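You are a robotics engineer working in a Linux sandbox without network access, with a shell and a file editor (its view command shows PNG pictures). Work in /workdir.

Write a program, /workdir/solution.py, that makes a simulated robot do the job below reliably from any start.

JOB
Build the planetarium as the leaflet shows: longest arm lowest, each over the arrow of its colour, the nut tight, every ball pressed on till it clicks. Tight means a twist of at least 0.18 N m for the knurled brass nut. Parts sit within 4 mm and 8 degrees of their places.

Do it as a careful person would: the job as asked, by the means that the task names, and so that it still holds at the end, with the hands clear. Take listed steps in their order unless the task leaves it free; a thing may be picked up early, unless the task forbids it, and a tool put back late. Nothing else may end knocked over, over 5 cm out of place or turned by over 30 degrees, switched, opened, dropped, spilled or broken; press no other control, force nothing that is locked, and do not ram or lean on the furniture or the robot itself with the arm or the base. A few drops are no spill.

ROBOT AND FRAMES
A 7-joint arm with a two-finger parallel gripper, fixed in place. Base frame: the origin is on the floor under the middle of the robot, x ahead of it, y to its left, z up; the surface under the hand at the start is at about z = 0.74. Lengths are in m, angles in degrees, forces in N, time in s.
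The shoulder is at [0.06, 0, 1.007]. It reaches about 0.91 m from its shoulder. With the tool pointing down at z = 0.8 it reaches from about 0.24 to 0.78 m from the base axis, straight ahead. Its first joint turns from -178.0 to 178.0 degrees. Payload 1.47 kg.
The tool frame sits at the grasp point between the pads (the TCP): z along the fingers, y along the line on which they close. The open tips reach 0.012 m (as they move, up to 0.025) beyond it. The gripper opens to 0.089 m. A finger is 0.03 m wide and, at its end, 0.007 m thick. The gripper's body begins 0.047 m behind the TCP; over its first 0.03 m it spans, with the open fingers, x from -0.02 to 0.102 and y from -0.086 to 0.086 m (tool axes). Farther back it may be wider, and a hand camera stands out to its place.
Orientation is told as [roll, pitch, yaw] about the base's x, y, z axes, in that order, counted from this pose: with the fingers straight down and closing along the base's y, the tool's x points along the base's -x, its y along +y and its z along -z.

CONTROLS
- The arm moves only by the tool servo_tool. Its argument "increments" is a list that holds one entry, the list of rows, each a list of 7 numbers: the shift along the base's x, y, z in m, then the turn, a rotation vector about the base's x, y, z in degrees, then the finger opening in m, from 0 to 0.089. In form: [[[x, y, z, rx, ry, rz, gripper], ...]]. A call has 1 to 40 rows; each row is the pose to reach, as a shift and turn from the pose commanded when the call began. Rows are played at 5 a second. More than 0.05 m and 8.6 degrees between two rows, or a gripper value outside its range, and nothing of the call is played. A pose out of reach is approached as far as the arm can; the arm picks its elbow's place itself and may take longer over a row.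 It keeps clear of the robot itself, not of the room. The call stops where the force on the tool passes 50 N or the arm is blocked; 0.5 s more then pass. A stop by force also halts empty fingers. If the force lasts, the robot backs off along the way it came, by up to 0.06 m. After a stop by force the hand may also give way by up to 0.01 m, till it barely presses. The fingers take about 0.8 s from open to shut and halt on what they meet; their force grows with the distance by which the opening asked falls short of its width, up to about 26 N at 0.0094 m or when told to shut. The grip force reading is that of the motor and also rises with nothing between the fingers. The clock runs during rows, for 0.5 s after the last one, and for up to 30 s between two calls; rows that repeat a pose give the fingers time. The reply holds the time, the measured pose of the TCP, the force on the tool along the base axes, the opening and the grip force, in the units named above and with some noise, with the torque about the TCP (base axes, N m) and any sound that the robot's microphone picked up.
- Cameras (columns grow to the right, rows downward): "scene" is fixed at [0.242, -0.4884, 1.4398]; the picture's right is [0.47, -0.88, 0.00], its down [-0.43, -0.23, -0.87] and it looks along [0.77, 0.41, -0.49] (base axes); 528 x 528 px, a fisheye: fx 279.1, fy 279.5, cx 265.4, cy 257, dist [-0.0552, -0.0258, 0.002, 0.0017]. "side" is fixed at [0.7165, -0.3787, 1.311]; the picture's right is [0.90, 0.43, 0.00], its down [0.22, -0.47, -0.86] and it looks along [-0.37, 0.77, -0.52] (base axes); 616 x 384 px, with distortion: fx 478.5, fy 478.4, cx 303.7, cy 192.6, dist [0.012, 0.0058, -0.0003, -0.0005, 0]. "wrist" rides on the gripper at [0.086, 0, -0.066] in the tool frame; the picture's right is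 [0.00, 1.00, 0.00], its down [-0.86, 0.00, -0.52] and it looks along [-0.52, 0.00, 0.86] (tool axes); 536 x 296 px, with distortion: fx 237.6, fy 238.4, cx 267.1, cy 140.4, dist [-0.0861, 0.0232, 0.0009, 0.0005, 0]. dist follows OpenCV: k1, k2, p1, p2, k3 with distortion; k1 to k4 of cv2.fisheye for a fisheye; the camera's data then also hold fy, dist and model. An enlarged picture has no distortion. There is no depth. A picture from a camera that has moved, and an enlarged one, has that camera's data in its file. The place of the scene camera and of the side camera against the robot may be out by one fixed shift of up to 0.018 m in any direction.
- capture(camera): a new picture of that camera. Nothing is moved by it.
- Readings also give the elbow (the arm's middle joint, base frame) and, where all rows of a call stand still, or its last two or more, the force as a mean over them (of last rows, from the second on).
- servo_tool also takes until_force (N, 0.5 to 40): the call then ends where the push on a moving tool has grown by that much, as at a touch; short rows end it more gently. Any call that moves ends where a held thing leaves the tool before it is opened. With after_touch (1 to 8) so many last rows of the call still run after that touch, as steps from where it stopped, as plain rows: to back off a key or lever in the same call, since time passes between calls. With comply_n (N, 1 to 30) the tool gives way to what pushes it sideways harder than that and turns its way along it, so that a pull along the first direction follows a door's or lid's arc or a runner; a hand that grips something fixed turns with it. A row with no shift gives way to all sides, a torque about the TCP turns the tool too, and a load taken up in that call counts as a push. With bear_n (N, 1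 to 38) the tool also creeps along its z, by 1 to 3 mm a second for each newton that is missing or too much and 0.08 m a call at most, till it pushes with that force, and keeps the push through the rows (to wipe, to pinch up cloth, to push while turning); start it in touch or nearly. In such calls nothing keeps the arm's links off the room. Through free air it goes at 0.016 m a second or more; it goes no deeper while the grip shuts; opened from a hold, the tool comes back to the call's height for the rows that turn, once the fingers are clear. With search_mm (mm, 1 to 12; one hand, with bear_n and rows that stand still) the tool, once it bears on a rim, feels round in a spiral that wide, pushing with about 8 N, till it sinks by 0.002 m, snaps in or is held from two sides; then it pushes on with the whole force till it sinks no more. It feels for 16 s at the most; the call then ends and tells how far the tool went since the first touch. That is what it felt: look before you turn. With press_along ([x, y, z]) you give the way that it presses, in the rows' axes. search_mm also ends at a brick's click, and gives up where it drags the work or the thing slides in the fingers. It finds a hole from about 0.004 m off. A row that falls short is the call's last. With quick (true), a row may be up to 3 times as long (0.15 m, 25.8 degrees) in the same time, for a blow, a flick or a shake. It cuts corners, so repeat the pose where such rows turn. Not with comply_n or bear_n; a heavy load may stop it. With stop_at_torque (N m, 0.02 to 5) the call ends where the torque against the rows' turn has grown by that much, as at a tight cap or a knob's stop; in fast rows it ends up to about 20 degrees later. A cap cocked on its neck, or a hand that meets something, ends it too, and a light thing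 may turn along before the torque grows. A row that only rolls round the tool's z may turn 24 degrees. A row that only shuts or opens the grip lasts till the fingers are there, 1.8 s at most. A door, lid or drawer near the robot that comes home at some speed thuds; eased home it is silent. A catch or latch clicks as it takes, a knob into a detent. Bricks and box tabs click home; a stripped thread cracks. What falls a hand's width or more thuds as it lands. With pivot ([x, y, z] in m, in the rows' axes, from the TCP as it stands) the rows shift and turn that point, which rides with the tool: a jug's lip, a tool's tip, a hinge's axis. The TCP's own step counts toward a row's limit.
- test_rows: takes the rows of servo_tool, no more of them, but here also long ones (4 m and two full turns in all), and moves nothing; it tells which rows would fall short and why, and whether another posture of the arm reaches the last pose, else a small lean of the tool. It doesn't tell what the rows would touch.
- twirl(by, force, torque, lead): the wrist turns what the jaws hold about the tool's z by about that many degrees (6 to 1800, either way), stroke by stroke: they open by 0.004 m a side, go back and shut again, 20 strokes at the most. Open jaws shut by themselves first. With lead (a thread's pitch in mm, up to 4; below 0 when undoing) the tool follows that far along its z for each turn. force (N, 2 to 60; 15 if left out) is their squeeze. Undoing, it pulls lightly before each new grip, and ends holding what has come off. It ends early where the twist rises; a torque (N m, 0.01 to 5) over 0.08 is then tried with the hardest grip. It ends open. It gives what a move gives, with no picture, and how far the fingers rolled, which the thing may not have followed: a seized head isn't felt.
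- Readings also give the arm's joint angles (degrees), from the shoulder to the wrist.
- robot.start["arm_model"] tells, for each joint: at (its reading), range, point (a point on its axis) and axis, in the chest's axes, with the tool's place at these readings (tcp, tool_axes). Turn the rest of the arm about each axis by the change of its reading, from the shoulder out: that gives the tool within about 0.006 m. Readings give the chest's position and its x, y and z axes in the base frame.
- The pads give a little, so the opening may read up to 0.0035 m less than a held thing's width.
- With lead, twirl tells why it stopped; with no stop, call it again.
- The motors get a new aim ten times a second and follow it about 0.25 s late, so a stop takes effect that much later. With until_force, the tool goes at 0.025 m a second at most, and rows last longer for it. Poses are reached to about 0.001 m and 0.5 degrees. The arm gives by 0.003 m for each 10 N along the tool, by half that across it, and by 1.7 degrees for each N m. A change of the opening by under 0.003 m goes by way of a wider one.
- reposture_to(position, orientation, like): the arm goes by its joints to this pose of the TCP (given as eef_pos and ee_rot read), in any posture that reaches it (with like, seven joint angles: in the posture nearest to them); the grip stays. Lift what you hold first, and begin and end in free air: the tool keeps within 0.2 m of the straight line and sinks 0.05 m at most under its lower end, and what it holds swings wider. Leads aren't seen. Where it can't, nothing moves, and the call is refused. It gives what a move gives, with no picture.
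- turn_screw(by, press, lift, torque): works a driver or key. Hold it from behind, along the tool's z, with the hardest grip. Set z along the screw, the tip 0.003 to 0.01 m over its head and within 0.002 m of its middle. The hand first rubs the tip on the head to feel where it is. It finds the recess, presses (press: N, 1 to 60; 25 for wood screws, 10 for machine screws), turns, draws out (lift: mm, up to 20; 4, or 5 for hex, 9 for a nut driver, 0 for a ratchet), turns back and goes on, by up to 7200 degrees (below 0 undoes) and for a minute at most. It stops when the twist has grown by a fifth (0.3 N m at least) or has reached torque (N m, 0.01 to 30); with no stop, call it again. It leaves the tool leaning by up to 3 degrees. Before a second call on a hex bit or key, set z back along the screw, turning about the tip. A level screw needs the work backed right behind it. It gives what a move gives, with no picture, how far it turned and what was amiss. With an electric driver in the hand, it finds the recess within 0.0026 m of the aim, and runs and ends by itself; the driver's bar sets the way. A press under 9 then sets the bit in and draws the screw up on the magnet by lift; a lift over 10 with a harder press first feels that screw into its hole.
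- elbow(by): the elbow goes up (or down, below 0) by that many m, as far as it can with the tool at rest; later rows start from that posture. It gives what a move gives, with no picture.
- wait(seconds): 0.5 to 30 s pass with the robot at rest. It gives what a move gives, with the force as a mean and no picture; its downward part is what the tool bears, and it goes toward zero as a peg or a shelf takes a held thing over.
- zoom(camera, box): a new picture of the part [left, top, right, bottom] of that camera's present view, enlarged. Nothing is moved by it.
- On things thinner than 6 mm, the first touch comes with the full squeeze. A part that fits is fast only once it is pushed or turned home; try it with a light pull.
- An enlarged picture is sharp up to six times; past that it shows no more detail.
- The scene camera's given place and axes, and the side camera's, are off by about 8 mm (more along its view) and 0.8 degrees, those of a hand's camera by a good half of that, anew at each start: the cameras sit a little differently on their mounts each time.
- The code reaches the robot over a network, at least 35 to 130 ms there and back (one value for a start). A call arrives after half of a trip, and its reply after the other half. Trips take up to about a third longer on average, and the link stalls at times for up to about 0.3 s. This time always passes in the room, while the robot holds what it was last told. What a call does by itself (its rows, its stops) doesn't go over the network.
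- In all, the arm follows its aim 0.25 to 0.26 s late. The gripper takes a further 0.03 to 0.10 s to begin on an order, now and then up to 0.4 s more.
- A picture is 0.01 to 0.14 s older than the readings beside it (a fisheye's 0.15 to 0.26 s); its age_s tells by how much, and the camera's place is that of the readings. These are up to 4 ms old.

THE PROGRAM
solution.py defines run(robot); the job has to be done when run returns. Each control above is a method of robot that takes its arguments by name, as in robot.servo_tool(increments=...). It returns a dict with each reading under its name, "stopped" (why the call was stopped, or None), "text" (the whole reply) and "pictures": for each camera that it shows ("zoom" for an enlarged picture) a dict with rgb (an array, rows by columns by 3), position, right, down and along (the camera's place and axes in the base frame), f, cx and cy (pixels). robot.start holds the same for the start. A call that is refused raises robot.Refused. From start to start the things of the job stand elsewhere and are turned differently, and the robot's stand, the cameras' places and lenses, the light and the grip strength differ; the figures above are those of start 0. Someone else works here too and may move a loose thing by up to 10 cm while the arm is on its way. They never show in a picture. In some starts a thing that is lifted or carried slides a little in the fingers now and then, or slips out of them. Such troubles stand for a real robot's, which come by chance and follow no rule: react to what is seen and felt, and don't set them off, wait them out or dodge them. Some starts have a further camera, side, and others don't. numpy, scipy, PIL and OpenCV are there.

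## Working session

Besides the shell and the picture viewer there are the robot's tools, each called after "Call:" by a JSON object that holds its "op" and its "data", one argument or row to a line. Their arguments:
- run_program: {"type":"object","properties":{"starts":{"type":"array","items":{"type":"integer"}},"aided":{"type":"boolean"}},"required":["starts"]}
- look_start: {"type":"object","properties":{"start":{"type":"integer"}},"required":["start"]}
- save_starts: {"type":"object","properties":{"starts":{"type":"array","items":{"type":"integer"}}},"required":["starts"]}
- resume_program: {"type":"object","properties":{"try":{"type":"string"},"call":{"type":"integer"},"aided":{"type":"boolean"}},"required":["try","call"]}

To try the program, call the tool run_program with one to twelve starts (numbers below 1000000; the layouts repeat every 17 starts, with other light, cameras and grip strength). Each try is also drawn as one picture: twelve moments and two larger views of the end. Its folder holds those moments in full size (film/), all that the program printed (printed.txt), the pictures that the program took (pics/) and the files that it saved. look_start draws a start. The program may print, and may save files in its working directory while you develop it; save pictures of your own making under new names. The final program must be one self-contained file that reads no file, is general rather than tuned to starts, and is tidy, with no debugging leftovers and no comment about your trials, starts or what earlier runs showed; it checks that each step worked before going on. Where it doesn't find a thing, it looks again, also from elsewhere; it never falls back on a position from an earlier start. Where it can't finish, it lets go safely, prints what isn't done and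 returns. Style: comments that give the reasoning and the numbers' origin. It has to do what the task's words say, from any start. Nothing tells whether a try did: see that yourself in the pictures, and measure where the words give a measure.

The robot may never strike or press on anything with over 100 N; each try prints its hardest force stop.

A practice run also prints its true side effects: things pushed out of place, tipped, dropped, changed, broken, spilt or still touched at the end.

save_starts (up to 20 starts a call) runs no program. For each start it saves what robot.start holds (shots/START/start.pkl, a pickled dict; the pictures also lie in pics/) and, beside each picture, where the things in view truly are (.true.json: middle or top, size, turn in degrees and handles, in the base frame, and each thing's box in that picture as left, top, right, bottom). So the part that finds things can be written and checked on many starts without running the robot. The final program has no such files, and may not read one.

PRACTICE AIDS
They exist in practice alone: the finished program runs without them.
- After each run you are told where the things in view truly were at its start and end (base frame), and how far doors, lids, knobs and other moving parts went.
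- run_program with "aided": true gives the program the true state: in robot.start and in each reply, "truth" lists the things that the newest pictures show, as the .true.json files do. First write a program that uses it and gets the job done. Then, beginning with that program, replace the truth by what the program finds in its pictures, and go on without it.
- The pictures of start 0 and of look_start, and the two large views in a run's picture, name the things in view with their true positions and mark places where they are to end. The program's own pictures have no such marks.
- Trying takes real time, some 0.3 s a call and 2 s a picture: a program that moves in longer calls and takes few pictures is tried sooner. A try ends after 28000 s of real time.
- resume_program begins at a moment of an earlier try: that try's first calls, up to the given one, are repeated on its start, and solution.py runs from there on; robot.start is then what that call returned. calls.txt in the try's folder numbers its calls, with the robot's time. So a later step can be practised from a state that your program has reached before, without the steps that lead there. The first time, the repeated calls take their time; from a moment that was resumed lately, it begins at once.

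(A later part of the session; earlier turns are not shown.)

Call:
{"op": "run_program", "data": {
  "starts": [154,163,164,165,166,167,168,169,170,171,172,173]
}}

```text
start 154: the program ran to its end; ended at 1129 s after 709 calls; force stops 0; side effects: none; picture: runs/032_start154/film.png
truly, at the start (base frame, m): star chart base middle [0.408, 0.289, 0.809], turned 150.0 degrees; blue planet arm middle [0.241, 0.47, 0.799], turned 135.0 degrees; teal planet arm middle [0.199, 0.417, 0.793], turned 135.0 degrees; yellow planet arm middle [0.299, 0.525, 0.787], turned -26.0 degrees; flat planet ring middle [0.717, 0.073, 0.758], turned -45.0 degrees; orange planet arm middle [0.501, 0.489, 0.775], turned -67.0 degrees; red planet arm middle [0.112, 0.726, 0.769], turned -109.0 degrees; green planet arm middle [0.24, 0.644, 0.771], turned -45.0 degrees; white planet arm middle [0.083, 0.498, 0.763], turned -45.0 degrees; brown planet arm middle [0.414, 0.664, 0.751], turned 16.0 degrees; blue planet middle [0.636, 0.083, 0.76], turned 55.0 degrees; teal planet middle [0.532, 0.135, 0.76], turned -107.0 degrees; yellow planet middle [0.576, -0.063, 0.757], turned 11.0 degrees; orange planet middle [0.809, 0.045, 0.76], turned -88.0 degrees; red planet middle [0.681, 0.141, 0.756], turned -130.0 degrees; green planet middle [0.767, 0.0, 0.752], turned -49.0 degrees
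truly, at the end (base frame, m): star chart base middle [0.408, 0.289, 0.809], turned 149.0 degrees; blue planet arm middle [0.341, 0.272, 0.827], turned -165.0 degrees; teal planet arm middle [0.46, 0.258, 0.833], turned -30.0 degrees; yellow planet arm middle [0.394, 0.34, 0.839], turned 105.0 degrees; flat planet ring middle [0.378, 0.401, 0.894], turned 109.0 degrees; orange planet arm middle [0.384, 0.249, 0.845], turned -121.0 degrees; red planet arm middle [0.445, 0.298, 0.851], turned 14.0 degrees; green planet arm middle [0.376, 0.296, 0.859], turned 149.0 degrees; white planet arm middle [0.414, 0.266, 0.863], turned -76.0 degrees; brown planet arm middle [0.416, 0.302, 0.869], turned 59.0 degrees; blue planet middle [0.266, 0.252, 0.889], turned -20.0 degrees; teal planet middle [0.521, 0.223, 0.889], turned -131.0 degrees; yellow planet middle [0.378, 0.401, 0.892], turned 15.0 degrees; orange planet middle [0.356, 0.202, 0.895], turned 65.0 degrees; red planet middle [0.491, 0.31, 0.884], turned 93.0 degrees; green planet middle [0.347, 0.325, 0.886], turned -109.0 degrees
brown arm: it is no longer there
The planetarium is built.

start 163: the program ran to its end; ended at 1350 s after 832 calls; force stops 0; side effects: none; picture: runs/032_start163/film.png
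truly, at the start (base frame, m): star chart base middle [0.407, 0.406, 0.809], turned -45.0 degrees; blue planet arm middle [0.021, 0.478, 0.793], turned -53.0 degrees; teal planet arm middle [0.258, 0.33, 0.787], turned -42.0 degrees; yellow planet arm middle [0.406, 0.615, 0.781], turned -47.0 degrees; flat planet ring middle [0.646, 0.144, 0.758], turned -45.0 degrees; orange planet arm middle [0.289, 0.483, 0.775], turned 37.0 degrees; red planet arm middle [0.126, 0.682, 0.775], turned -93.0 degrees; green planet arm middle [0.314, 0.774, 0.765], turned -179.0 degrees; white planet arm middle [0.189, 0.527, 0.763], turned -77.0 degrees; brown planet arm middle [0.075, 0.532, 0.757], turned 180.0 degrees; blue planet middle [0.692, 0.079, 0.754], turned -8.0 degrees; teal planet middle [0.402, 0.216, 0.754], turned -100.0 degrees; yellow planet middle [0.599, 0.262, 0.761], turned 30.0 degrees; orange planet middle [0.501, 0.217, 0.766], turned 71.0 degrees; red planet middle [0.363, 0.283, 0.75], turned -125.0 degrees; green planet middle [0.755, 0.145, 0.752], turned -65.0 degrees
truly, at the end (base frame, m): star chart base middle [0.406, 0.406, 0.809], turned -46.0 degrees; blue planet arm middle [0.475, 0.406, 0.827], turned 0.0 degrees; teal planet arm middle [0.364, 0.449, 0.833], turned 135.0 degrees; yellow planet arm middle [0.406, 0.352, 0.839], turned -90.0 degrees; flat planet ring middle [0.406, 0.29, 0.894], turned 15.0 degrees; orange planet arm middle [0.439, 0.438, 0.845], turned 45.0 degrees; red planet arm middle [0.368, 0.406, 0.851], turned 179.0 degrees; green planet arm middle [0.435, 0.391, 0.859], turned -46.0 degrees; white planet arm middle [0.407, 0.429, 0.863], turned 89.0 degrees; brown planet arm middle [0.395, 0.395, 0.869],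 turned -136.0 degrees; blue planet middle [0.552, 0.406, 0.889], turned -24.0 degrees; teal planet middle [0.315, 0.499, 0.889], turned 35.0 degrees; yellow planet middle [0.406, 0.29, 0.892], turned -49.0 degrees; orange planet middle [0.478, 0.477, 0.895], turned 117.0 degrees; red planet middle [0.321, 0.407, 0.884], turned 176.0 degrees; green planet middle [0.456, 0.355, 0.886], turned -155.0 degrees
blue arm: it stuck on the post
The planetarium is built.

start 164: the program ran to its end; ended at 1280 s after 776 calls; force stops 0; side effects: none; picture: runs/032_start164/film.png
truly, at the start (base frame, m): star chart base middle [0.534, -0.095, 0.809], turned -120.0 degrees; blue planet arm middle [0.447, 0.168, 0.799], turned -56.0 degrees; teal planet arm middle [0.634, 0.153, 0.787], turned 100.0 degrees; yellow planet arm middle [0.55, 0.137, 0.787], turned 90.0 degrees; flat planet ring middle [0.457, -0.468, 0.758], turned -90.0 degrees; orange planet arm middle [0.278, -0.037, 0.775], turned 100.0 degrees; red planet arm middle [0.247, 0.218, 0.769], turned -96.0 degrees; green planet arm middle [0.592, 0.323, 0.765], turned 123.0 degrees; white planet arm middle [0.419, 0.299, 0.763], turned 10.0 degrees; brown planet arm middle [0.511, 0.418, 0.751], turned 33.0 degrees; blue planet middle [0.535, -0.541, 0.754], turned -177.0 degrees; teal planet middle [0.333, -0.48, 0.76], turned -160.0 degrees; yellow planet middle [0.266, -0.201, 0.757], turned 1.0 degrees; orange planet middle [0.315, -0.554, 0.76], turned 175.0 degrees; red planet middle [0.604, -0.404, 0.75], turned -32.0 degrees; green planet middle [0.247, -0.499, 0.752], turned 174.0 degrees
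truly, at the end (base frame, m): star chart base middle [0.534, -0.095, 0.809], turned -120.0 degrees; blue planet arm middle [0.552, -0.161, 0.827], turned -74.0 degrees; teal planet arm middle [0.563, -0.042, 0.833], turned 61.0 degrees; yellow planet arm middle [0.482, -0.109, 0.839], turned -164.0 degrees; flat planet ring middle [0.422, -0.126, 0.894], turned -164.0 degrees; orange planet arm middle [0.574, -0.117, 0.845], turned -29.0 degrees; red planet arm middle [0.523, -0.058, 0.851], turned 105.0 degrees; green planet arm middle [0.527, -0.127, 0.859], turned -119.0 degrees; white planet arm middle [0.556, -0.088, 0.863], turned 16.0 degrees; brown planet arm middle [0.52, -0.087, 0.869], turned 151.0 degrees; blue planet middle [0.573, -0.236, 0.889], turned -177.0 degrees; teal planet middle [0.598, 0.019, 0.889], turned -159.0 degrees; yellow planet middle [0.422, -0.126, 0.892], turned 31.0 degrees; orange planet middle [0.622, -0.144, 0.895], turned -111.0 degrees; red planet middle [0.511, -0.012, 0.884], turned -153.0 degrees; green planet middle [0.499, -0.157, 0.886], turned -127.0 degrees
yellow arm: the hand did not get there
green arm: it is no longer there
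The planetarium is built.

start 165: the program ran to its end; ended at 1224 s after 812 calls; force stops 0; side effects: none; picture: runs/032_start165/film.png
truly, at the start (base frame, m): star chart base middle [0.581, 0.065, 0.809], turned -3.0 degrees; blue planet arm middle [0.487, 0.291, 0.799], turned 139.0 degrees; teal planet arm middle [0.385, 0.304, 0.793], turned 90.0 degrees; yellow planet arm middle [0.409, 0.004, 0.781], turned -91.0 degrees; flat planet ring middle [0.509, -0.305, 0.758], turned -90.0 degrees; orange planet arm middle [0.304, 0.115, 0.775], turned -105.0 degrees; red planet arm middle [0.367, 0.574, 0.769], turned -8.0 degrees; green planet arm middle [0.499, 0.42, 0.771], turned 154.0 degrees; white planet arm middle [0.326, 0.506, 0.757], turned 176.0 degrees; brown planet arm middle [0.59, 0.286, 0.757], turned 86.0 degrees; blue planet middle [0.391, -0.312, 0.757], turned 116.0 degrees; teal planet middle [0.58, -0.268, 0.76], turned -70.0 degrees; yellow planet middle [0.31, -0.117, 0.757], turned -121.0 degrees; orange planet middle [0.687, -0.207, 0.76], turned -116.0 degrees; red planet middle [0.434, -0.37, 0.75], turned 61.0 degrees; green planet middle [0.301, -0.235, 0.752], turned 113.0 degrees
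truly, at the end (base frame, m): star chart base middle [0.581, 0.065, 0.809], turned -3.0 degrees; blue planet arm middle [0.631, 0.111, 0.827], turned 42.0 degrees; teal planet arm middle [0.52, 0.067, 0.833], turned 178.0 degrees; yellow planet arm middle [0.617, 0.025, 0.839], turned -48.0 degrees; flat planet ring middle [0.659, -0.021, 0.894], turned -150.0 degrees; orange planet arm middle [0.583, 0.11, 0.845], turned 87.0 degrees; red planet arm middle [0.552, 0.039, 0.851], turned -138.0 degrees; green planet arm middle [0.612, 0.073, 0.859], turned -3.0 degrees; white planet arm middle [0.565, 0.082, 0.863], turned 132.0 degrees; brown planet arm middle [0.58, 0.049, 0.869], turned -93.0 degrees; blue planet middle [0.689, 0.163, 0.889], turned 90.0 degrees; teal planet middle [0.45, 0.07, 0.889], turned -100.0 degrees; yellow planet middle [0.659, -0.021, 0.892], turned -136.0 degrees; orange planet middle [0.586, 0.165, 0.895], turned -11.0 degrees; red planet middle [0.517, 0.007, 0.884], turned 0.0 degrees; green planet middle [0.651, 0.061, 0.886], turned -38.0 degrees
blue planet: it was not seen which way its stub points
The planetarium is built.

start 166: the program ran to its end; ended at 1347 s after 874 calls; force stops 0; side effects: none; picture: runs/032_start166/film.png
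truly, at the start (base frame, m): star chart base middle [0.643, 0.136, 0.809], turned 88.0 degrees; blue planet arm middle [0.503, 0.412, 0.799], turned 90.0 degrees; teal planet arm middle [0.435, 0.404, 0.793], turned 90.0 degrees; yellow planet arm middle [0.633, 0.274, 0.781], turned -3.0 degrees; flat planet ring middle [0.559, -0.205, 0.758], turned -90.0 degrees; orange planet arm middle [0.59, 0.438, 0.781], turned -121.0 degrees; red planet arm middle [0.533, 0.543, 0.775], turned 164.0 degrees; green planet arm middle [0.754, 0.495, 0.765], turned -167.0 degrees; white planet arm middle [0.473, 0.631, 0.757], turned 30.0 degrees; brown planet arm middle [0.599, 0.674, 0.751], turned -25.0 degrees; blue planet middle [0.574, 0.011, 0.754], turned 4.0 degrees; teal planet middle [0.409, 0.078, 0.754], turned 160.0 degrees; yellow planet middle [0.471, 0.058, 0.757], turned 65.0 degrees; orange planet middle [0.353, -0.247, 0.76], turned -40.0 degrees; red planet middle [0.392, -0.082, 0.756], turned -173.0 degrees; green planet middle [0.47, 0.234, 0.752], turned -59.0 degrees
truly, at the end (base frame, m): star chart base middle [0.644, 0.137, 0.809], turned 88.0 degrees; blue planet arm middle [0.597, 0.186, 0.827], turned 133.0 degrees; teal planet arm middle [0.642, 0.076, 0.833], turned -92.0 degrees; yellow planet arm middle [0.683, 0.173, 0.839], turned 43.0 degrees; flat planet ring middle [0.728, 0.217, 0.894], turned 180.0 degrees; orange planet arm middle [0.598, 0.138, 0.845], turned 178.0 degrees; red planet arm middle [0.67, 0.109, 0.851], turned -47.0 degrees; green planet arm middle [0.635, 0.168, 0.859], turned 88.0 degrees; white planet arm middle [0.627, 0.12, 0.863], turned -137.0 degrees; brown planet arm middle [0.66, 0.136, 0.869],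 turned -2.0 degrees; blue planet middle [0.544, 0.243, 0.889], turned 48.0 degrees; teal planet middle [0.639, 0.006, 0.889], turned -140.0 degrees; yellow planet middle [0.728, 0.216, 0.892], turned -25.0 degrees; orange planet middle [0.543, 0.14, 0.895], turned 35.0 degrees; red planet middle [0.702, 0.074, 0.884], turned -88.0 degrees; green planet middle [0.647, 0.207, 0.886], turned -46.0 degrees
green arm: there is no room for the fingers round it
yellow planet: it did not click
The planetarium is built.

start 167: the program ran to its end; ended at 1188 s after 736 calls; force stops 0; side effects: none; picture: runs/032_start167/film.png
truly, at the start (base frame, m): star chart base middle [0.333, 0.329, 0.809], turned 122.0 degrees; blue planet arm middle [0.022, 0.397, 0.793], turned 137.0 degrees; teal planet arm middle [0.044, 0.474, 0.793], turned 151.0 degrees; yellow planet arm middle [0.507, 0.411, 0.781], turned -64.0 degrees; flat planet ring middle [0.646, 0.073, 0.758], turned -45.0 degrees; orange planet arm middle [0.381, 0.58, 0.775], turned 103.0 degrees; red planet arm middle [0.096, 0.547, 0.775], turned 126.0 degrees; green planet arm middle [0.169, 0.644, 0.771], turned -45.0 degrees; white planet arm middle [0.018, 0.689, 0.757], turned 90.0 degrees; brown planet arm middle [0.208, 0.441, 0.757], turned -134.0 degrees; blue planet middle [0.363, 0.109, 0.751], turned 46.0 degrees; teal planet middle [0.442, 0.247, 0.754], turned -39.0 degrees; yellow planet middle [0.693, 0.154, 0.763], turned -34.0 degrees; orange planet middle [0.701, 0.015, 0.76], turned -94.0 degrees; red planet middle [0.668, -0.041, 0.75], turned -140.0 degrees; green planet middle [0.31, 0.142, 0.752], turned 172.0 degrees
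truly, at the end (base frame, m): star chart base middle [0.333, 0.329, 0.809], turned 122.0 degrees; blue planet arm middle [0.267, 0.344, 0.827], turned 167.0 degrees; teal planet arm middle [0.366, 0.277, 0.833], turned -58.0 degrees; yellow planet arm middle [0.345, 0.381, 0.839], turned 77.0 degrees; flat planet ring middle [0.358, 0.442, 0.894], turned 30.0 degrees; orange planet arm middle [0.294, 0.305, 0.845], turned -148.0 degrees; red planet arm middle [0.371, 0.32, 0.851], turned -13.0 degrees; green planet arm middle [0.309, 0.35, 0.859], turned 122.0 degrees; white planet arm middle [0.328, 0.306, 0.863], turned -103.0 degrees; brown planet arm middle [0.347, 0.337, 0.869], turned 32.0 degrees; blue planet middle [0.191, 0.361, 0.889], turned -129.0 degrees; teal planet middle [0.403, 0.218, 0.889], turned -143.0 degrees; yellow planet middle [0.359, 0.442, 0.892], turned 131.0 degrees; orange planet middle [0.247, 0.276, 0.895], turned 26.0 degrees; red planet middle [0.417, 0.31, 0.884], turned -34.0 degrees; green planet middle [0.296, 0.389, 0.886], turned -24.0 degrees
The planetarium is built.

start 168: the program ran to its end; ended at 1482 s after 881 calls; force stops 0; side effects: none; picture: runs/032_start168/film.png
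truly, at the start (base frame, m): star chart base middle [0.526, 0.038, 0.809], turned -89.0 degrees; blue planet arm middle [0.361, 0.066, 0.793], turned -117.0 degrees; teal planet arm middle [0.413, 0.289, 0.793], turned 137.0 degrees; yellow planet arm middle [0.675, 0.246, 0.781], turned 97.0 degrees; flat planet ring middle [0.509, -0.305, 0.758], turned -90.0 degrees; orange planet arm middle [0.544, 0.175, 0.775], turned -170.0 degrees; red planet arm middle [0.695, 0.459, 0.769], turned -34.0 degrees; green planet arm middle [0.547, 0.431, 0.771], turned 177.0 degrees; white planet arm middle [0.36, 0.428, 0.763], turned -59.0 degrees; brown planet arm middle [0.405, 0.589, 0.751], turned 56.0 degrees; blue planet middle [0.465, -0.044, 0.751], turned -5.0 degrees; teal planet middle [0.319, -0.375, 0.754], turned -133.0 degrees; yellow planet middle [0.657, -0.036, 0.757], turned 89.0 degrees; orange planet middle [0.561, -0.098, 0.76], turned 98.0 degrees; red planet middle [0.348, -0.157, 0.754], turned 154.0 degrees; green planet middle [0.519, -0.406, 0.75], turned 13.0 degrees
truly, at the end (base frame, m): star chart base middle [0.526, 0.038, 0.809], turned -89.0 degrees; blue planet arm middle [0.575, -0.01, 0.827], turned -44.0 degrees; teal planet arm middle [0.525, 0.099, 0.833], turned 91.0 degrees; yellow planet arm middle [0.489, -0.001, 0.839], turned -134.0 degrees; flat planet ring middle [0.445, -0.045, 0.894], turned 89.0 degrees; orange planet arm middle [0.572, 0.038, 0.845], turned 1.0 degrees; red planet arm middle [0.499, 0.064, 0.851], turned 136.0 degrees; green planet arm middle [0.536, 0.007, 0.859], turned -89.0 degrees; white planet arm middle [0.542, 0.054, 0.863], turned 45.0 degrees; brown planet arm middle [0.51, 0.037,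 0.869], turned -180.0 degrees; blue planet middle [0.63, -0.064, 0.889], turned 164.0 degrees; teal planet middle [0.523, 0.168, 0.889], turned 107.0 degrees; yellow planet middle [0.445, -0.045, 0.892], turned 89.0 degrees; orange planet middle [0.627, 0.039, 0.895], turned -173.0 degrees; red planet middle [0.465, 0.097, 0.884], turned 23.0 degrees; green planet middle [0.527, -0.033, 0.886], turned -127.0 degrees
yellow arm: it is not seen in the hand
yellow arm: it is not seen in the hand
yellow arm: it is not seen in the hand
yellow arm: the hand did not get there
brown arm: it is no longer there
The planetarium is built.

start 169: the program ran to its end; ended at 1159 s after 716 calls; force stops 0; side effects: none; picture: runs/032_start169/film.png
truly, at the start (base frame, m): star chart base middle [0.549, 0.018, 0.809], turned 149.0 degrees; blue planet arm middle [0.506, 0.2, 0.799], turned -12.0 degrees; teal planet arm middle [0.385, 0.254, 0.793], turned 90.0 degrees; yellow planet arm middle [0.679, 0.339, 0.781], turned 63.0 degrees; flat planet ring middle [0.509, -0.355, 0.758], turned -90.0 degrees; orange planet arm middle [0.652, 0.498, 0.775], turned -6.0 degrees; red planet arm middle [0.461, 0.408, 0.775], turned -2.0 degrees; green planet arm middle [0.575, 0.386, 0.771], turned -90.0 degrees; white planet arm middle [0.294, 0.415, 0.757], turned -110.0 degrees; brown planet arm middle [0.536, 0.287, 0.757], turned -152.0 degrees; blue planet middle [0.344, -0.141, 0.754], turned -57.0 degrees; teal planet middle [0.631, -0.142, 0.754], turned 151.0 degrees; yellow planet middle [0.418, -0.444, 0.757], turned -174.0 degrees; orange planet middle [0.422, -0.277, 0.766], turned 156.0 degrees; red planet middle [0.473, -0.276, 0.756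], turned -149.0 degrees; green planet middle [0.564, -0.425, 0.752], turned -164.0 degrees
truly, at the end (base frame, m): star chart base middle [0.549, 0.018, 0.809], turned 149.0 degrees; blue planet arm middle [0.482, 0.002, 0.827], turned -166.0 degrees; teal planet arm middle [0.601, -0.013, 0.833], turned -31.0 degrees; yellow planet arm middle [0.536, 0.07, 0.839], turned 104.0 degrees; flat planet ring middle [0.521, 0.131, 0.894], turned -45.0 degrees; orange planet arm middle [0.525, -0.022, 0.845], turned -121.0 degrees; red planet arm middle [0.586, 0.027, 0.851], turned 14.0 degrees; green planet arm middle [0.518, 0.026, 0.859], turned 148.0 degrees; white planet arm middle [0.555, -0.005, 0.863], turned -77.0 degrees; brown planet arm middle [0.557, 0.032, 0.869], turned 59.0 degrees; blue planet middle [0.407, -0.017, 0.889], turned -71.0 degrees; teal planet middle [0.661, -0.049, 0.889], turned 93.0 degrees; yellow planet middle [0.521, 0.13, 0.892], turned 119.0 degrees; orange planet middle [0.497, -0.069, 0.895], turned -59.0 degrees; red planet middle [0.632, 0.038, 0.884], turned 21.0 degrees; green planet middle [0.489, 0.055, 0.886], turned 136.0 degrees
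yellow planet: it is no longer there
orange planet: it did not come up
The planetarium is built.

start 170: the program ran to its end; ended at 1159 s after 712 calls; force stops 0; side effects: none; picture: runs/032_start170/film.png
truly, at the start (base frame, m): star chart base middle [0.371, 0.442, 0.809], turned -45.0 degrees; blue planet arm middle [0.373, 0.644, 0.793], turned -45.0 degrees; teal planet arm middle [0.243, 0.335, 0.787], turned -27.0 degrees; yellow planet arm middle [0.184, 0.633, 0.787], turned 161.0 degrees; flat planet ring middle [0.611, 0.179, 0.758], turned -45.0 degrees; orange planet arm middle [0.253, 0.516, 0.775], turned 64.0 degrees; red planet arm middle [-0.013, 0.776, 0.769], turned 91.0 degrees; green planet arm middle [0.056, 0.681, 0.771], turned -150.0 degrees; white planet arm middle [0.013, 0.551, 0.763], turned -48.0 degrees; brown planet arm middle [-0.126, 0.667, 0.751], turned -28.0 degrees; blue planet middle [0.559, 0.254, 0.76], turned -45.0 degrees; teal planet middle [0.74, 0.177, 0.754], turned -107.0 degrees; yellow planet middle [0.735, 0.268, 0.757], turned -165.0 degrees; orange planet middle [0.466, 0.323, 0.76], turned 9.0 degrees; red planet middle [0.385, 0.139, 0.75], turned -20.0 degrees; green planet middle [0.51, 0.355, 0.752], turned -102.0 degrees
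truly, at the end (base frame, m): star chart base middle [0.371, 0.442, 0.809], turned -45.0 degrees; blue planet arm middle [0.44, 0.442, 0.827], turned 0.0 degrees; teal planet arm middle [0.328, 0.485, 0.833], turned 135.0 degrees; yellow planet arm middle [0.371, 0.388, 0.839], turned -90.0 degrees; flat planet ring middle [0.371, 0.326, 0.894], turned -91.0 degrees; orange planet arm middle [0.404, 0.474, 0.845], turned 44.0 degrees; red planet arm middle [0.332, 0.442, 0.851], turned 180.0 degrees; green planet arm middle [0.4, 0.427, 0.859], turned -46.0 degrees; white planet arm middle [0.371, 0.465, 0.863], turned 89.0 degrees; brown planet arm middle [0.359, 0.431, 0.869], turned -136.0 degrees; blue planet middle [0.517, 0.442, 0.889], turned -179.0 degrees; teal planet middle [0.279, 0.535, 0.889], turned -166.0 degrees; yellow planet middle [0.371, 0.326, 0.892], turned -15.0 degrees; orange planet middle [0.444, 0.512, 0.895], turned -171.0 degrees; red planet middle [0.285, 0.443, 0.884], turned 142.0 degrees; green planet middle [0.42, 0.391, 0.886], turned -42.0 degrees
The planetarium is built.

start 171: the program ran to its end; ended at 1197 s after 747 calls; force stops 0; side effects: none; picture: runs/032_start171/film.png
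truly, at the start (base frame, m): star chart base middle [0.408, 0.289, 0.809], turned 150.0 degrees; blue planet arm middle [0.241, 0.47, 0.799], turned 135.0 degrees; teal planet arm middle [0.199, 0.417, 0.793], turned 135.0 degrees; yellow planet arm middle [0.299, 0.525, 0.787], turned -26.0 degrees; flat planet ring middle [0.717, 0.073, 0.758], turned -45.0 degrees; orange planet arm middle [0.501, 0.489, 0.775], turned -67.0 degrees; red planet arm middle [0.112, 0.726, 0.769], turned -109.0 degrees; green planet arm middle [0.24, 0.644, 0.771], turned -45.0 degrees; white planet arm middle [0.083, 0.498, 0.763], turned -45.0 degrees; brown planet arm middle [0.414, 0.664, 0.751], turned 16.0 degrees; blue planet middle [0.636, 0.083, 0.76], turned 55.0 degrees; teal planet middle [0.532, 0.135, 0.76], turned -107.0 degrees; yellow planet middle [0.576, -0.063, 0.757], turned 11.0 degrees; orange planet middle [0.809, 0.045, 0.76], turned -88.0 degrees; red planet middle [0.681, 0.141, 0.756], turned -130.0 degrees; green planet middle [0.767, 0.0, 0.752], turned -49.0 degrees
truly, at the end (base frame, m): star chart base middle [0.408, 0.289, 0.809], turned 150.0 degrees; blue planet arm middle [0.342, 0.271, 0.827], turned -165.0 degrees; teal planet arm middle [0.46, 0.259, 0.833], turned -30.0 degrees; yellow planet arm middle [0.394, 0.34, 0.839], turned 105.0 degrees; flat planet ring middle [0.377, 0.4, 0.894], turned -31.0 degrees; orange planet arm middle [0.384, 0.249, 0.845], turned -120.0 degrees; red planet arm middle [0.445, 0.299, 0.851], turned 15.0 degrees; green planet arm middle [0.376, 0.296, 0.859], turned 150.0 degrees; white planet arm middle [0.414, 0.266, 0.863], turned -76.0 degrees; brown planet arm middle [0.416, 0.303, 0.869],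 turned 59.0 degrees; blue planet middle [0.267, 0.251, 0.889], turned -20.0 degrees; teal planet middle [0.521, 0.224, 0.889], turned -152.0 degrees; yellow planet middle [0.378, 0.401, 0.892], turned -169.0 degrees; orange planet middle [0.357, 0.202, 0.895], turned 96.0 degrees; red planet middle [0.491, 0.311, 0.884], turned -104.0 degrees; green planet middle [0.347, 0.325, 0.886], turned -92.0 degrees
orange planet: the hand did not get there
The planetarium is built.

start 172: the program ran to its end; ended at 1196 s after 761 calls; force stops 0; side effects: none; picture: runs/032_start172/film.png
truly, at the start (base frame, m): star chart base middle [0.632, -0.011, 0.809], turned -90.0 degrees; blue planet arm middle [0.649, 0.113, 0.793], turned -1.0 degrees; teal planet arm middle [0.471, 0.129, 0.787], turned -170.0 degrees; yellow planet arm middle [0.745, 0.286, 0.781], turned 101.0 degrees; flat planet ring middle [0.609, -0.355, 0.758], turned -90.0 degrees; orange planet arm middle [0.464, 0.03, 0.775], turned 156.0 degrees; red planet arm middle [0.649, 0.523, 0.769], turned 12.0 degrees; green planet arm middle [0.66, 0.387, 0.771], turned -91.0 degrees; white planet arm middle [0.454, 0.536, 0.757], turned -77.0 degrees; brown planet arm middle [0.609, 0.234, 0.757], turned -65.0 degrees; blue planet middle [0.45, -0.263, 0.76], turned 158.0 degrees; teal planet middle [0.404, -0.114, 0.754], turned -125.0 degrees; yellow planet middle [0.514, -0.198, 0.763], turned 149.0 degrees; orange planet middle [0.459, -0.435, 0.759], turned -26.0 degrees; red planet middle [0.587, -0.264, 0.756], turned 152.0 degrees; green planet middle [0.562, -0.133, 0.752], turned 178.0 degrees
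truly, at the end (base frame, m): star chart base middle [0.632, -0.011, 0.809], turned -90.0 degrees; blue planet arm middle [0.681, -0.059, 0.827], turned -45.0 degrees; teal planet arm middle [0.631, 0.05, 0.833], turned 91.0 degrees; yellow planet arm middle [0.595, -0.049, 0.839], turned -134.0 degrees; flat planet ring middle [0.55, -0.094, 0.894], turned 45.0 degrees; orange planet arm middle [0.678, -0.01, 0.845], turned 0.0 degrees; red planet arm middle [0.605, 0.016, 0.851], turned 135.0 degrees; green planet arm middle [0.642, -0.041, 0.859], turned -90.0 degrees; white planet arm middle [0.648, 0.006, 0.863], turned 45.0 degrees; brown planet arm middle [0.616, -0.011, 0.869], turned -179.0 degrees; blue planet middle [0.736, -0.113, 0.889], turned -86.0 degrees; teal planet middle [0.63, 0.12, 0.889], turned -170.0 degrees; yellow planet middle [0.551, -0.094, 0.892], turned 134.0 degrees; orange planet middle [0.733, -0.01, 0.895], turned 36.0 degrees; red planet middle [0.571, 0.05, 0.884], turned -104.0 degrees; green planet middle [0.632, -0.081, 0.886], turned -138.0 degrees
The planetarium is built.

start 173: the program ran to its end; ended at 1169 s after 706 calls; force stops 0; side effects: none; picture: runs/032_start173/film.png
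truly, at the start (base frame, m): star chart base middle [0.511, -0.019, 0.809], turned 149.0 degrees; blue planet arm middle [0.403, 0.212, 0.799], turned 90.0 degrees; teal planet arm middle [0.306, 0.021, 0.787], turned 125.0 degrees; yellow planet arm middle [0.539, 0.197, 0.787], turned 90.0 degrees; flat planet ring middle [0.459, -0.405, 0.758], turned -90.0 degrees; orange planet arm middle [0.471, 0.189, 0.781], turned 90.0 degrees; red planet arm middle [0.407, 0.339, 0.775], turned -22.0 degrees; green planet arm middle [0.484, 0.474, 0.765], turned 76.0 degrees; white planet arm middle [0.339, 0.503, 0.757], turned 155.0 degrees; brown planet arm middle [0.322, 0.196, 0.757], turned 167.0 degrees; blue planet middle [0.351, -0.335, 0.76], turned 140.0 degrees; teal planet middle [0.263, -0.187, 0.754], turned 82.0 degrees; yellow planet middle [0.513, -0.489, 0.757], turned -8.0 degrees; orange planet middle [0.609, -0.292, 0.76], turned 40.0 degrees; red planet middle [0.238, -0.4, 0.75], turned 42.0 degrees; green planet middle [0.412, -0.478, 0.752], turned 71.0 degrees
truly, at the end (base frame, m): star chart base middle [0.511, -0.019, 0.809], turned 149.0 degrees; blue planet arm middle [0.445, -0.036, 0.827], turned -166.0 degrees; teal planet arm middle [0.563, -0.05, 0.833], turned -31.0 degrees; yellow planet arm middle [0.498, 0.033, 0.839], turned 104.0 degrees; flat planet ring middle [0.483, 0.092, 0.894], turned 75.0 degrees; orange planet arm middle [0.488, -0.059, 0.845], turned -121.0 degrees; red planet arm middle [0.548, -0.01, 0.851], turned 14.0 degrees; green planet arm middle [0.479, -0.012, 0.859], turned 150.0 degrees; white planet arm middle [0.517, -0.042, 0.863], turned -76.0 degrees; brown planet arm middle [0.519, -0.005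, 0.869], turned 59.0 degrees; blue planet middle [0.37, -0.055, 0.889], turned -174.0 degrees; teal planet middle [0.624, -0.086, 0.889], turned 173.0 degrees; yellow planet middle [0.483, 0.093, 0.892], turned 142.0 degrees; orange planet middle [0.46, -0.106, 0.895], turned 8.0 degrees; red planet middle [0.594, 0.002, 0.884], turned -16.0 degrees; green planet middle [0.45, 0.017, 0.886], turned -18.0 degrees
The planetarium is built.
```

```bash
cd /workdir; grep -n "TROUBLE" runs/032_start*/out.txt | cut -c1-150; n=$(grep -n "TROUBLE yellow arm it is not seen" runs/032_start168/out.txt | head -1 | cut -d: -f1); sed -n "$((n-14)),$((n+60))p" runs/032_start168/out.txt | cut -c1-190
```

```text
runs/032_start154/out.txt:270:[273 382s] TROUBLE brown arm it is no longer there
runs/032_start163/out.txt:190:[161 245s] TROUBLE blue arm it stuck on the post
runs/032_start164/out.txt:168:[151 191s] TROUBLE yellow arm the hand did not get there
runs/032_start164/out.txt:293:[272 403s] TROUBLE green arm it is no longer there
runs/032_start165/out.txt:468:[576 935s] TROUBLE blue planet it was not seen which way its stub points
runs/032_start166/out.txt:319:[342 441s] TROUBLE green arm there is no room for the fingers round it
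runs/032_start166/out.txt:608:[789 1230s] TROUBLE yellow planet it did not click
runs/032_start168/out.txt:196:[234 321s] TROUBLE yellow arm it is not seen in the hand
runs/032_start168/out.txt:198:[238 324s] TROUBLE yellow arm it is not seen in the hand
runs/032_start168/out.txt:200:[242 328s] TROUBLE yellow arm it is not seen in the hand
runs/032_start168/out.txt:211:[247 349s] TROUBLE yellow arm the hand did not get there
runs/032_start168/out.txt:396:[440 671s] TROUBLE brown arm it is no longer there
runs/032_start169/out.txt:417:[597 986s] TROUBLE yellow planet it is no longer there
runs/032_start169/out.txt:452:[650 1069s] TROUBLE orange planet it did not come up
runs/032_start171/out.txt:501:[635 1040s] TROUBLE orange planet the hand did not get there
[211 282s]   lower [0.4  0.29 2.55] [-1.32 -0.04  4.23]
[214 286s] chart 1.0 [526.45  37.96 740.15] [0.36 0.18 0.01] [-0.   -0.    0.08]
[215 286s] check teal arm 0.93 [-0.1  -0.04  0.76] [0.3  0.05 0.03]
[217 290s]   reposture [ 17.2  33.1   1.3  69.7  10.4  71.8 -64.4] 1.3
[219 292s] review []
[220 292s] confirm yellow arm 0.97 [681.31 192.92 740.1 ] [ 0.3  -0.08  0.08] [-0.01  0.   -0.1 ]
[220 292s] plan yellow arm True 5.62 2.38 28 42.0 42 [-14.35  -0.    27.31] lean 33.0
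[221 298s]   reposture [ 28.9  53.9  -1.4  57.2 -29.7  83.  118.3] 1.4
[223 300s] confirm yellow arm 0.95 [681.19 192.81 739.96] [-0.12 -0.11 -0.14] [-0.   -0.   -0.07]
[226 305s]   lower [ 0.74 -0.13 -0.09] [-0.14  0.3   0.17]
[229 308s]   at grasp [0.34 0.77 0.01] [-0.5  0.6 -0.1]
[230 310s]   shut 27.9 [ 0.03  0.03 -0.03]
[232 319s]   reposture [ -4.  -15.8  -1.2 139.4  39.1  41.1 -77.4] 1.26
[234 321s] grip yellow arm 0.16 [-14.45  -0.09  28.78] [ 0.01 -0.11  1.07] [-0.05 -0.03  0.04] 27.6
[234 321s] TROUBLE yellow arm it is not seen in the hand
[238 324s] grip yellow arm 0.15 [-14.41  -0.04  28.77] [ 0.03 -0.06  1.03] [-0.05 -0.05  0.05] 27.6
[238 324s] TROUBLE yellow arm it is not seen in the hand
[242 328s] grip yellow arm 0.17 [-15.74   0.04  30.72] [-0.03  0.02  3.4 ] [ 0.07 -0.03 -0.1 ] 27.6
[242 328s] TROUBLE yellow arm it is not seen in the hand
[244 330s] grip yellow arm 0.18 [-15.76  -0.07  30.75] [-0.03 -0.09  3.43] [ 0.06 -0.02 -0.12] 27.6
[244 330s] parking [377.37 271.26 746.13] 2.69 0.48 9.27 0.0 -0.15
[244 330s] parking [377.37 313.26 746.13] 2.99 0.93 9.85 0.0 -30.15
[244 330s] parking [377.37 313.26 746.13] 2.99 1.02 10.24 0.0 59.85
[244 330s] parking [650.37 166.26 740.13] 3.33 0.0 8.95 0.0 89.85
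[244 330s] parking [650.37 166.26 740.13] 3.33 0.0 8.95 0.0 -60.15
[244 330s] parking [377.37 166.26 740.13] 3.34 0.0 8.96 0.0 -90.15
[244 330s] parking [377.37 166.26 740.13] 3.34 0.83 10.6 0.0 -0.15
[246 347s]   reposture [ 28.2  46.9  -2.3  68.7 -27.8  81.6 124.6] 2.3
[247 349s]   <servo_tool> stopped in row 6: the held thing left the tool; the commanded pose is now the measured one
[247 349s] TROUBLE yellow arm the hand did not get there
[251 354s] review ['yellow arm']
[251 354s]    cand yellow arm [649.22 166.07 739.95] 0.54 0.24 0.67
[251 354s]    cand yellow arm [724.22 160.46 740.06] 0.22 0.22 0.63
[251 354s]    cand yellow arm [726.84 170.27 740.1 ] 0.14 0.2 0.47
[251 354s]    cand yellow arm [765.75 367.33 740.14] 0.0 0.14 0.5
[251 354s]    guess yellow arm [755.45 165.01 739.72] 8.51 score 0.43 share 0.68
[251 354s]    guess yellow arm [757.75 161.52 738.2 ] 1.41 score 0.4 share 0.44
[251 354s]    guess yellow arm [775.09 166.34 759.4 ] 154.79 score 0.32 share 0.51
[251 354s]    guess yellow arm [792.98 164.48 739.98] 6.41 score 0.32 share 0.66
[251 354s]    guess yellow arm [777.28 167.14 759.1 ] 150.95 score 0.31 share 0.34
[251 354s]    guess yellow arm [649.63 162.01 749.98] 70.35 score 0.31 share 0.52
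[251 354s]    guess yellow arm [755.74 168.62 747.58] 48.0 score 0.31 share 0.4
[251 354s]    guess yellow arm [646.99 166.37 754.53] 148.04 score 0.31 share 0.49
[251 354s]    guess yellow arm [649.34 168.22 741.94] 23.8 score 0.3 share 0.41
[251 354s] untangle yellow arm 1 0.84
[252 360s]   reposture [ 21.5  55.7   1.8  43.1  -8.3  85.7 -56.5] 1.75
[254 361s]    guess yellow arm [756.11 164.72 741.62] 7.38 score 0.39 share 0.43
[254 361s]    guess yellow arm [756.09 164.76 741.65] 7.45 score 0.39 share 0.45
[254 361s]    guess yellow arm [757.35 165.09 740.99] 1.93 score 0.36 share 0.43
[254 361s]    guess yellow arm [649.74 161.86 752.94] 73.79 score 0.35 share 0.5
[254 361s]    guess yellow arm [649.47 160.93 752.71] 84.99 score 0.35 share 0.8
[254 361s]    guess yellow arm [650.06 171.03 755.24] 97.02 score 0.34 share 0.68
[254 361s]    guess yellow arm [649.68 165.97 747.04] 2.09 score 0.33 share 0.41
[254 361s]    guess yellow arm [649.68 168.13 751.98] 18.0 score 0.32 share 0.56
[254 361s]    guess yellow arm [649.48 161.29 753.88] 91.03 score 0.3 share 0.98
[254 361s] untangle yellow arm 2 0.85
[257 368s]    guess yellow arm [755.54 161.74 739.08] 5.87 score 0.38 share 0.48
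[257 368s]    guess yellow arm [758.3  162.04 737.5 ] 2.3 score 0.36 share 0.41
[257 368s]    guess yellow arm [761.   161.94 738.93] 5.71 score 0.35 share 0.44
[257 368s]    guess yellow arm [649.4  161.64 753.59] 87.4 score 0.31 share 0.88
[257 368s]    guess yellow arm [649.47 161.53 753.51] 87.02 score 0.3 share 0.84
[257 368s]    guess yellow arm [649.72 170.74 752.12] 76.29 score 0.3 share 0.57
[257 368s]    guess yellow arm [650.42 168.13 747.76] 18.4 score 0.3 share 0.42
[257 368s]    guess yellow arm [650.34 165.02 748.14] 1.67 score 0.3 share 0.4
[257 368s]    guess yellow arm [745.96 161.69 740.18] 5.72 score 0.29 share 0.39
[257 368s]    guess yellow arm [639.49 161.14 753.44] 84.86 score 0.28 share 0.64
[257 368s]    guess yellow arm [757.52 162.23 746.3 ] 25.49 score 0.27 share 0.22
[257 368s] untangle yellow arm 3 0.77
[257 368s] plan yellow arm False inf 4.74 12 26.0 42 [ 0.    6.   14.92] lean 0.0
[258 375s]   reposture [16.3 36.9 -1.5 91.8  4.4 50.6 13.5] 1.5
[260 377s] confirm yellow arm 0.85 [649.35 161.73 753.65] [-0.05  0.08  0.06] [-0.01  0.02 -0.1 ]
[264 383s]   lower [-0.25  0.65  0.38] [ 0.44 -0.21  0.16]
[265 384s]   at grasp [ 0.25 -0.15  0.28] [0.1 0.8 0.6]
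[266 385s]   shut 11.8 [-0.02 -0.24  0.05]
[268 388s] grip yellow arm 0.97 [-0.29  5.8  15.41] [ 0.03 -0.21  0.21] [0.55 0.4  0.  ] 11.8
```

```bash
cd /workdir/dev; sed -n 230,246p ../runs/032_start168/calls.txt | cut -c1-140; python3 pics.py 3 0.8 032_start168:223,233,234,242 ; cat pics.py | head -30
```

```text
230 309.5 s servo_tool
231 312.6 s servo_tool
232 318.7 s reposture_to
233 320.6 s servo_tool
234 320.6 s zoom
235 322.6 s wait
236 322.9 s test_rows
237 324.3 s servo_tool
238 324.3 s zoom
239 326.3 s wait
240 326.5 s test_rows
241 327.8 s servo_tool
242 327.9 s zoom
243 329.8 s wait
244 329.8 s zoom
245 341.9 s servo_tool
246 347.0 s reposture_to
"""pics.py cols scale RUN:call[,call] ... : the program's zoom pictures by call number"""
from sol import *
from mont import mont
import sys
ims=[]
for a in sys.argv[3:]:
    run,ns=a.split(':'); ns=list(map(int,ns.split(',')))
    f=open(f'/workdir/runs/{run}/log.pkl','rb'); import pickle
    while True:
        try: n,name,k,d=pickle.load(f)
        except EOFError: break
        if n in ns and name=='zoom':
            im=cv2.imdecode(d['pictures']['zoom']['rgb'],1)[...,::-1]; im=(255*(im/255.)**.8).astype(np.uint8).copy()
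            cv2.putText(im,run[9:]+' '+str(n),(3,16),0,.6,(0,255,255),1); ims.append(im)
        if n>max(ns): break
mont(ims,int(sys.argv[1]),'/workdir/v/a.png',float(sys.argv[2]))
```

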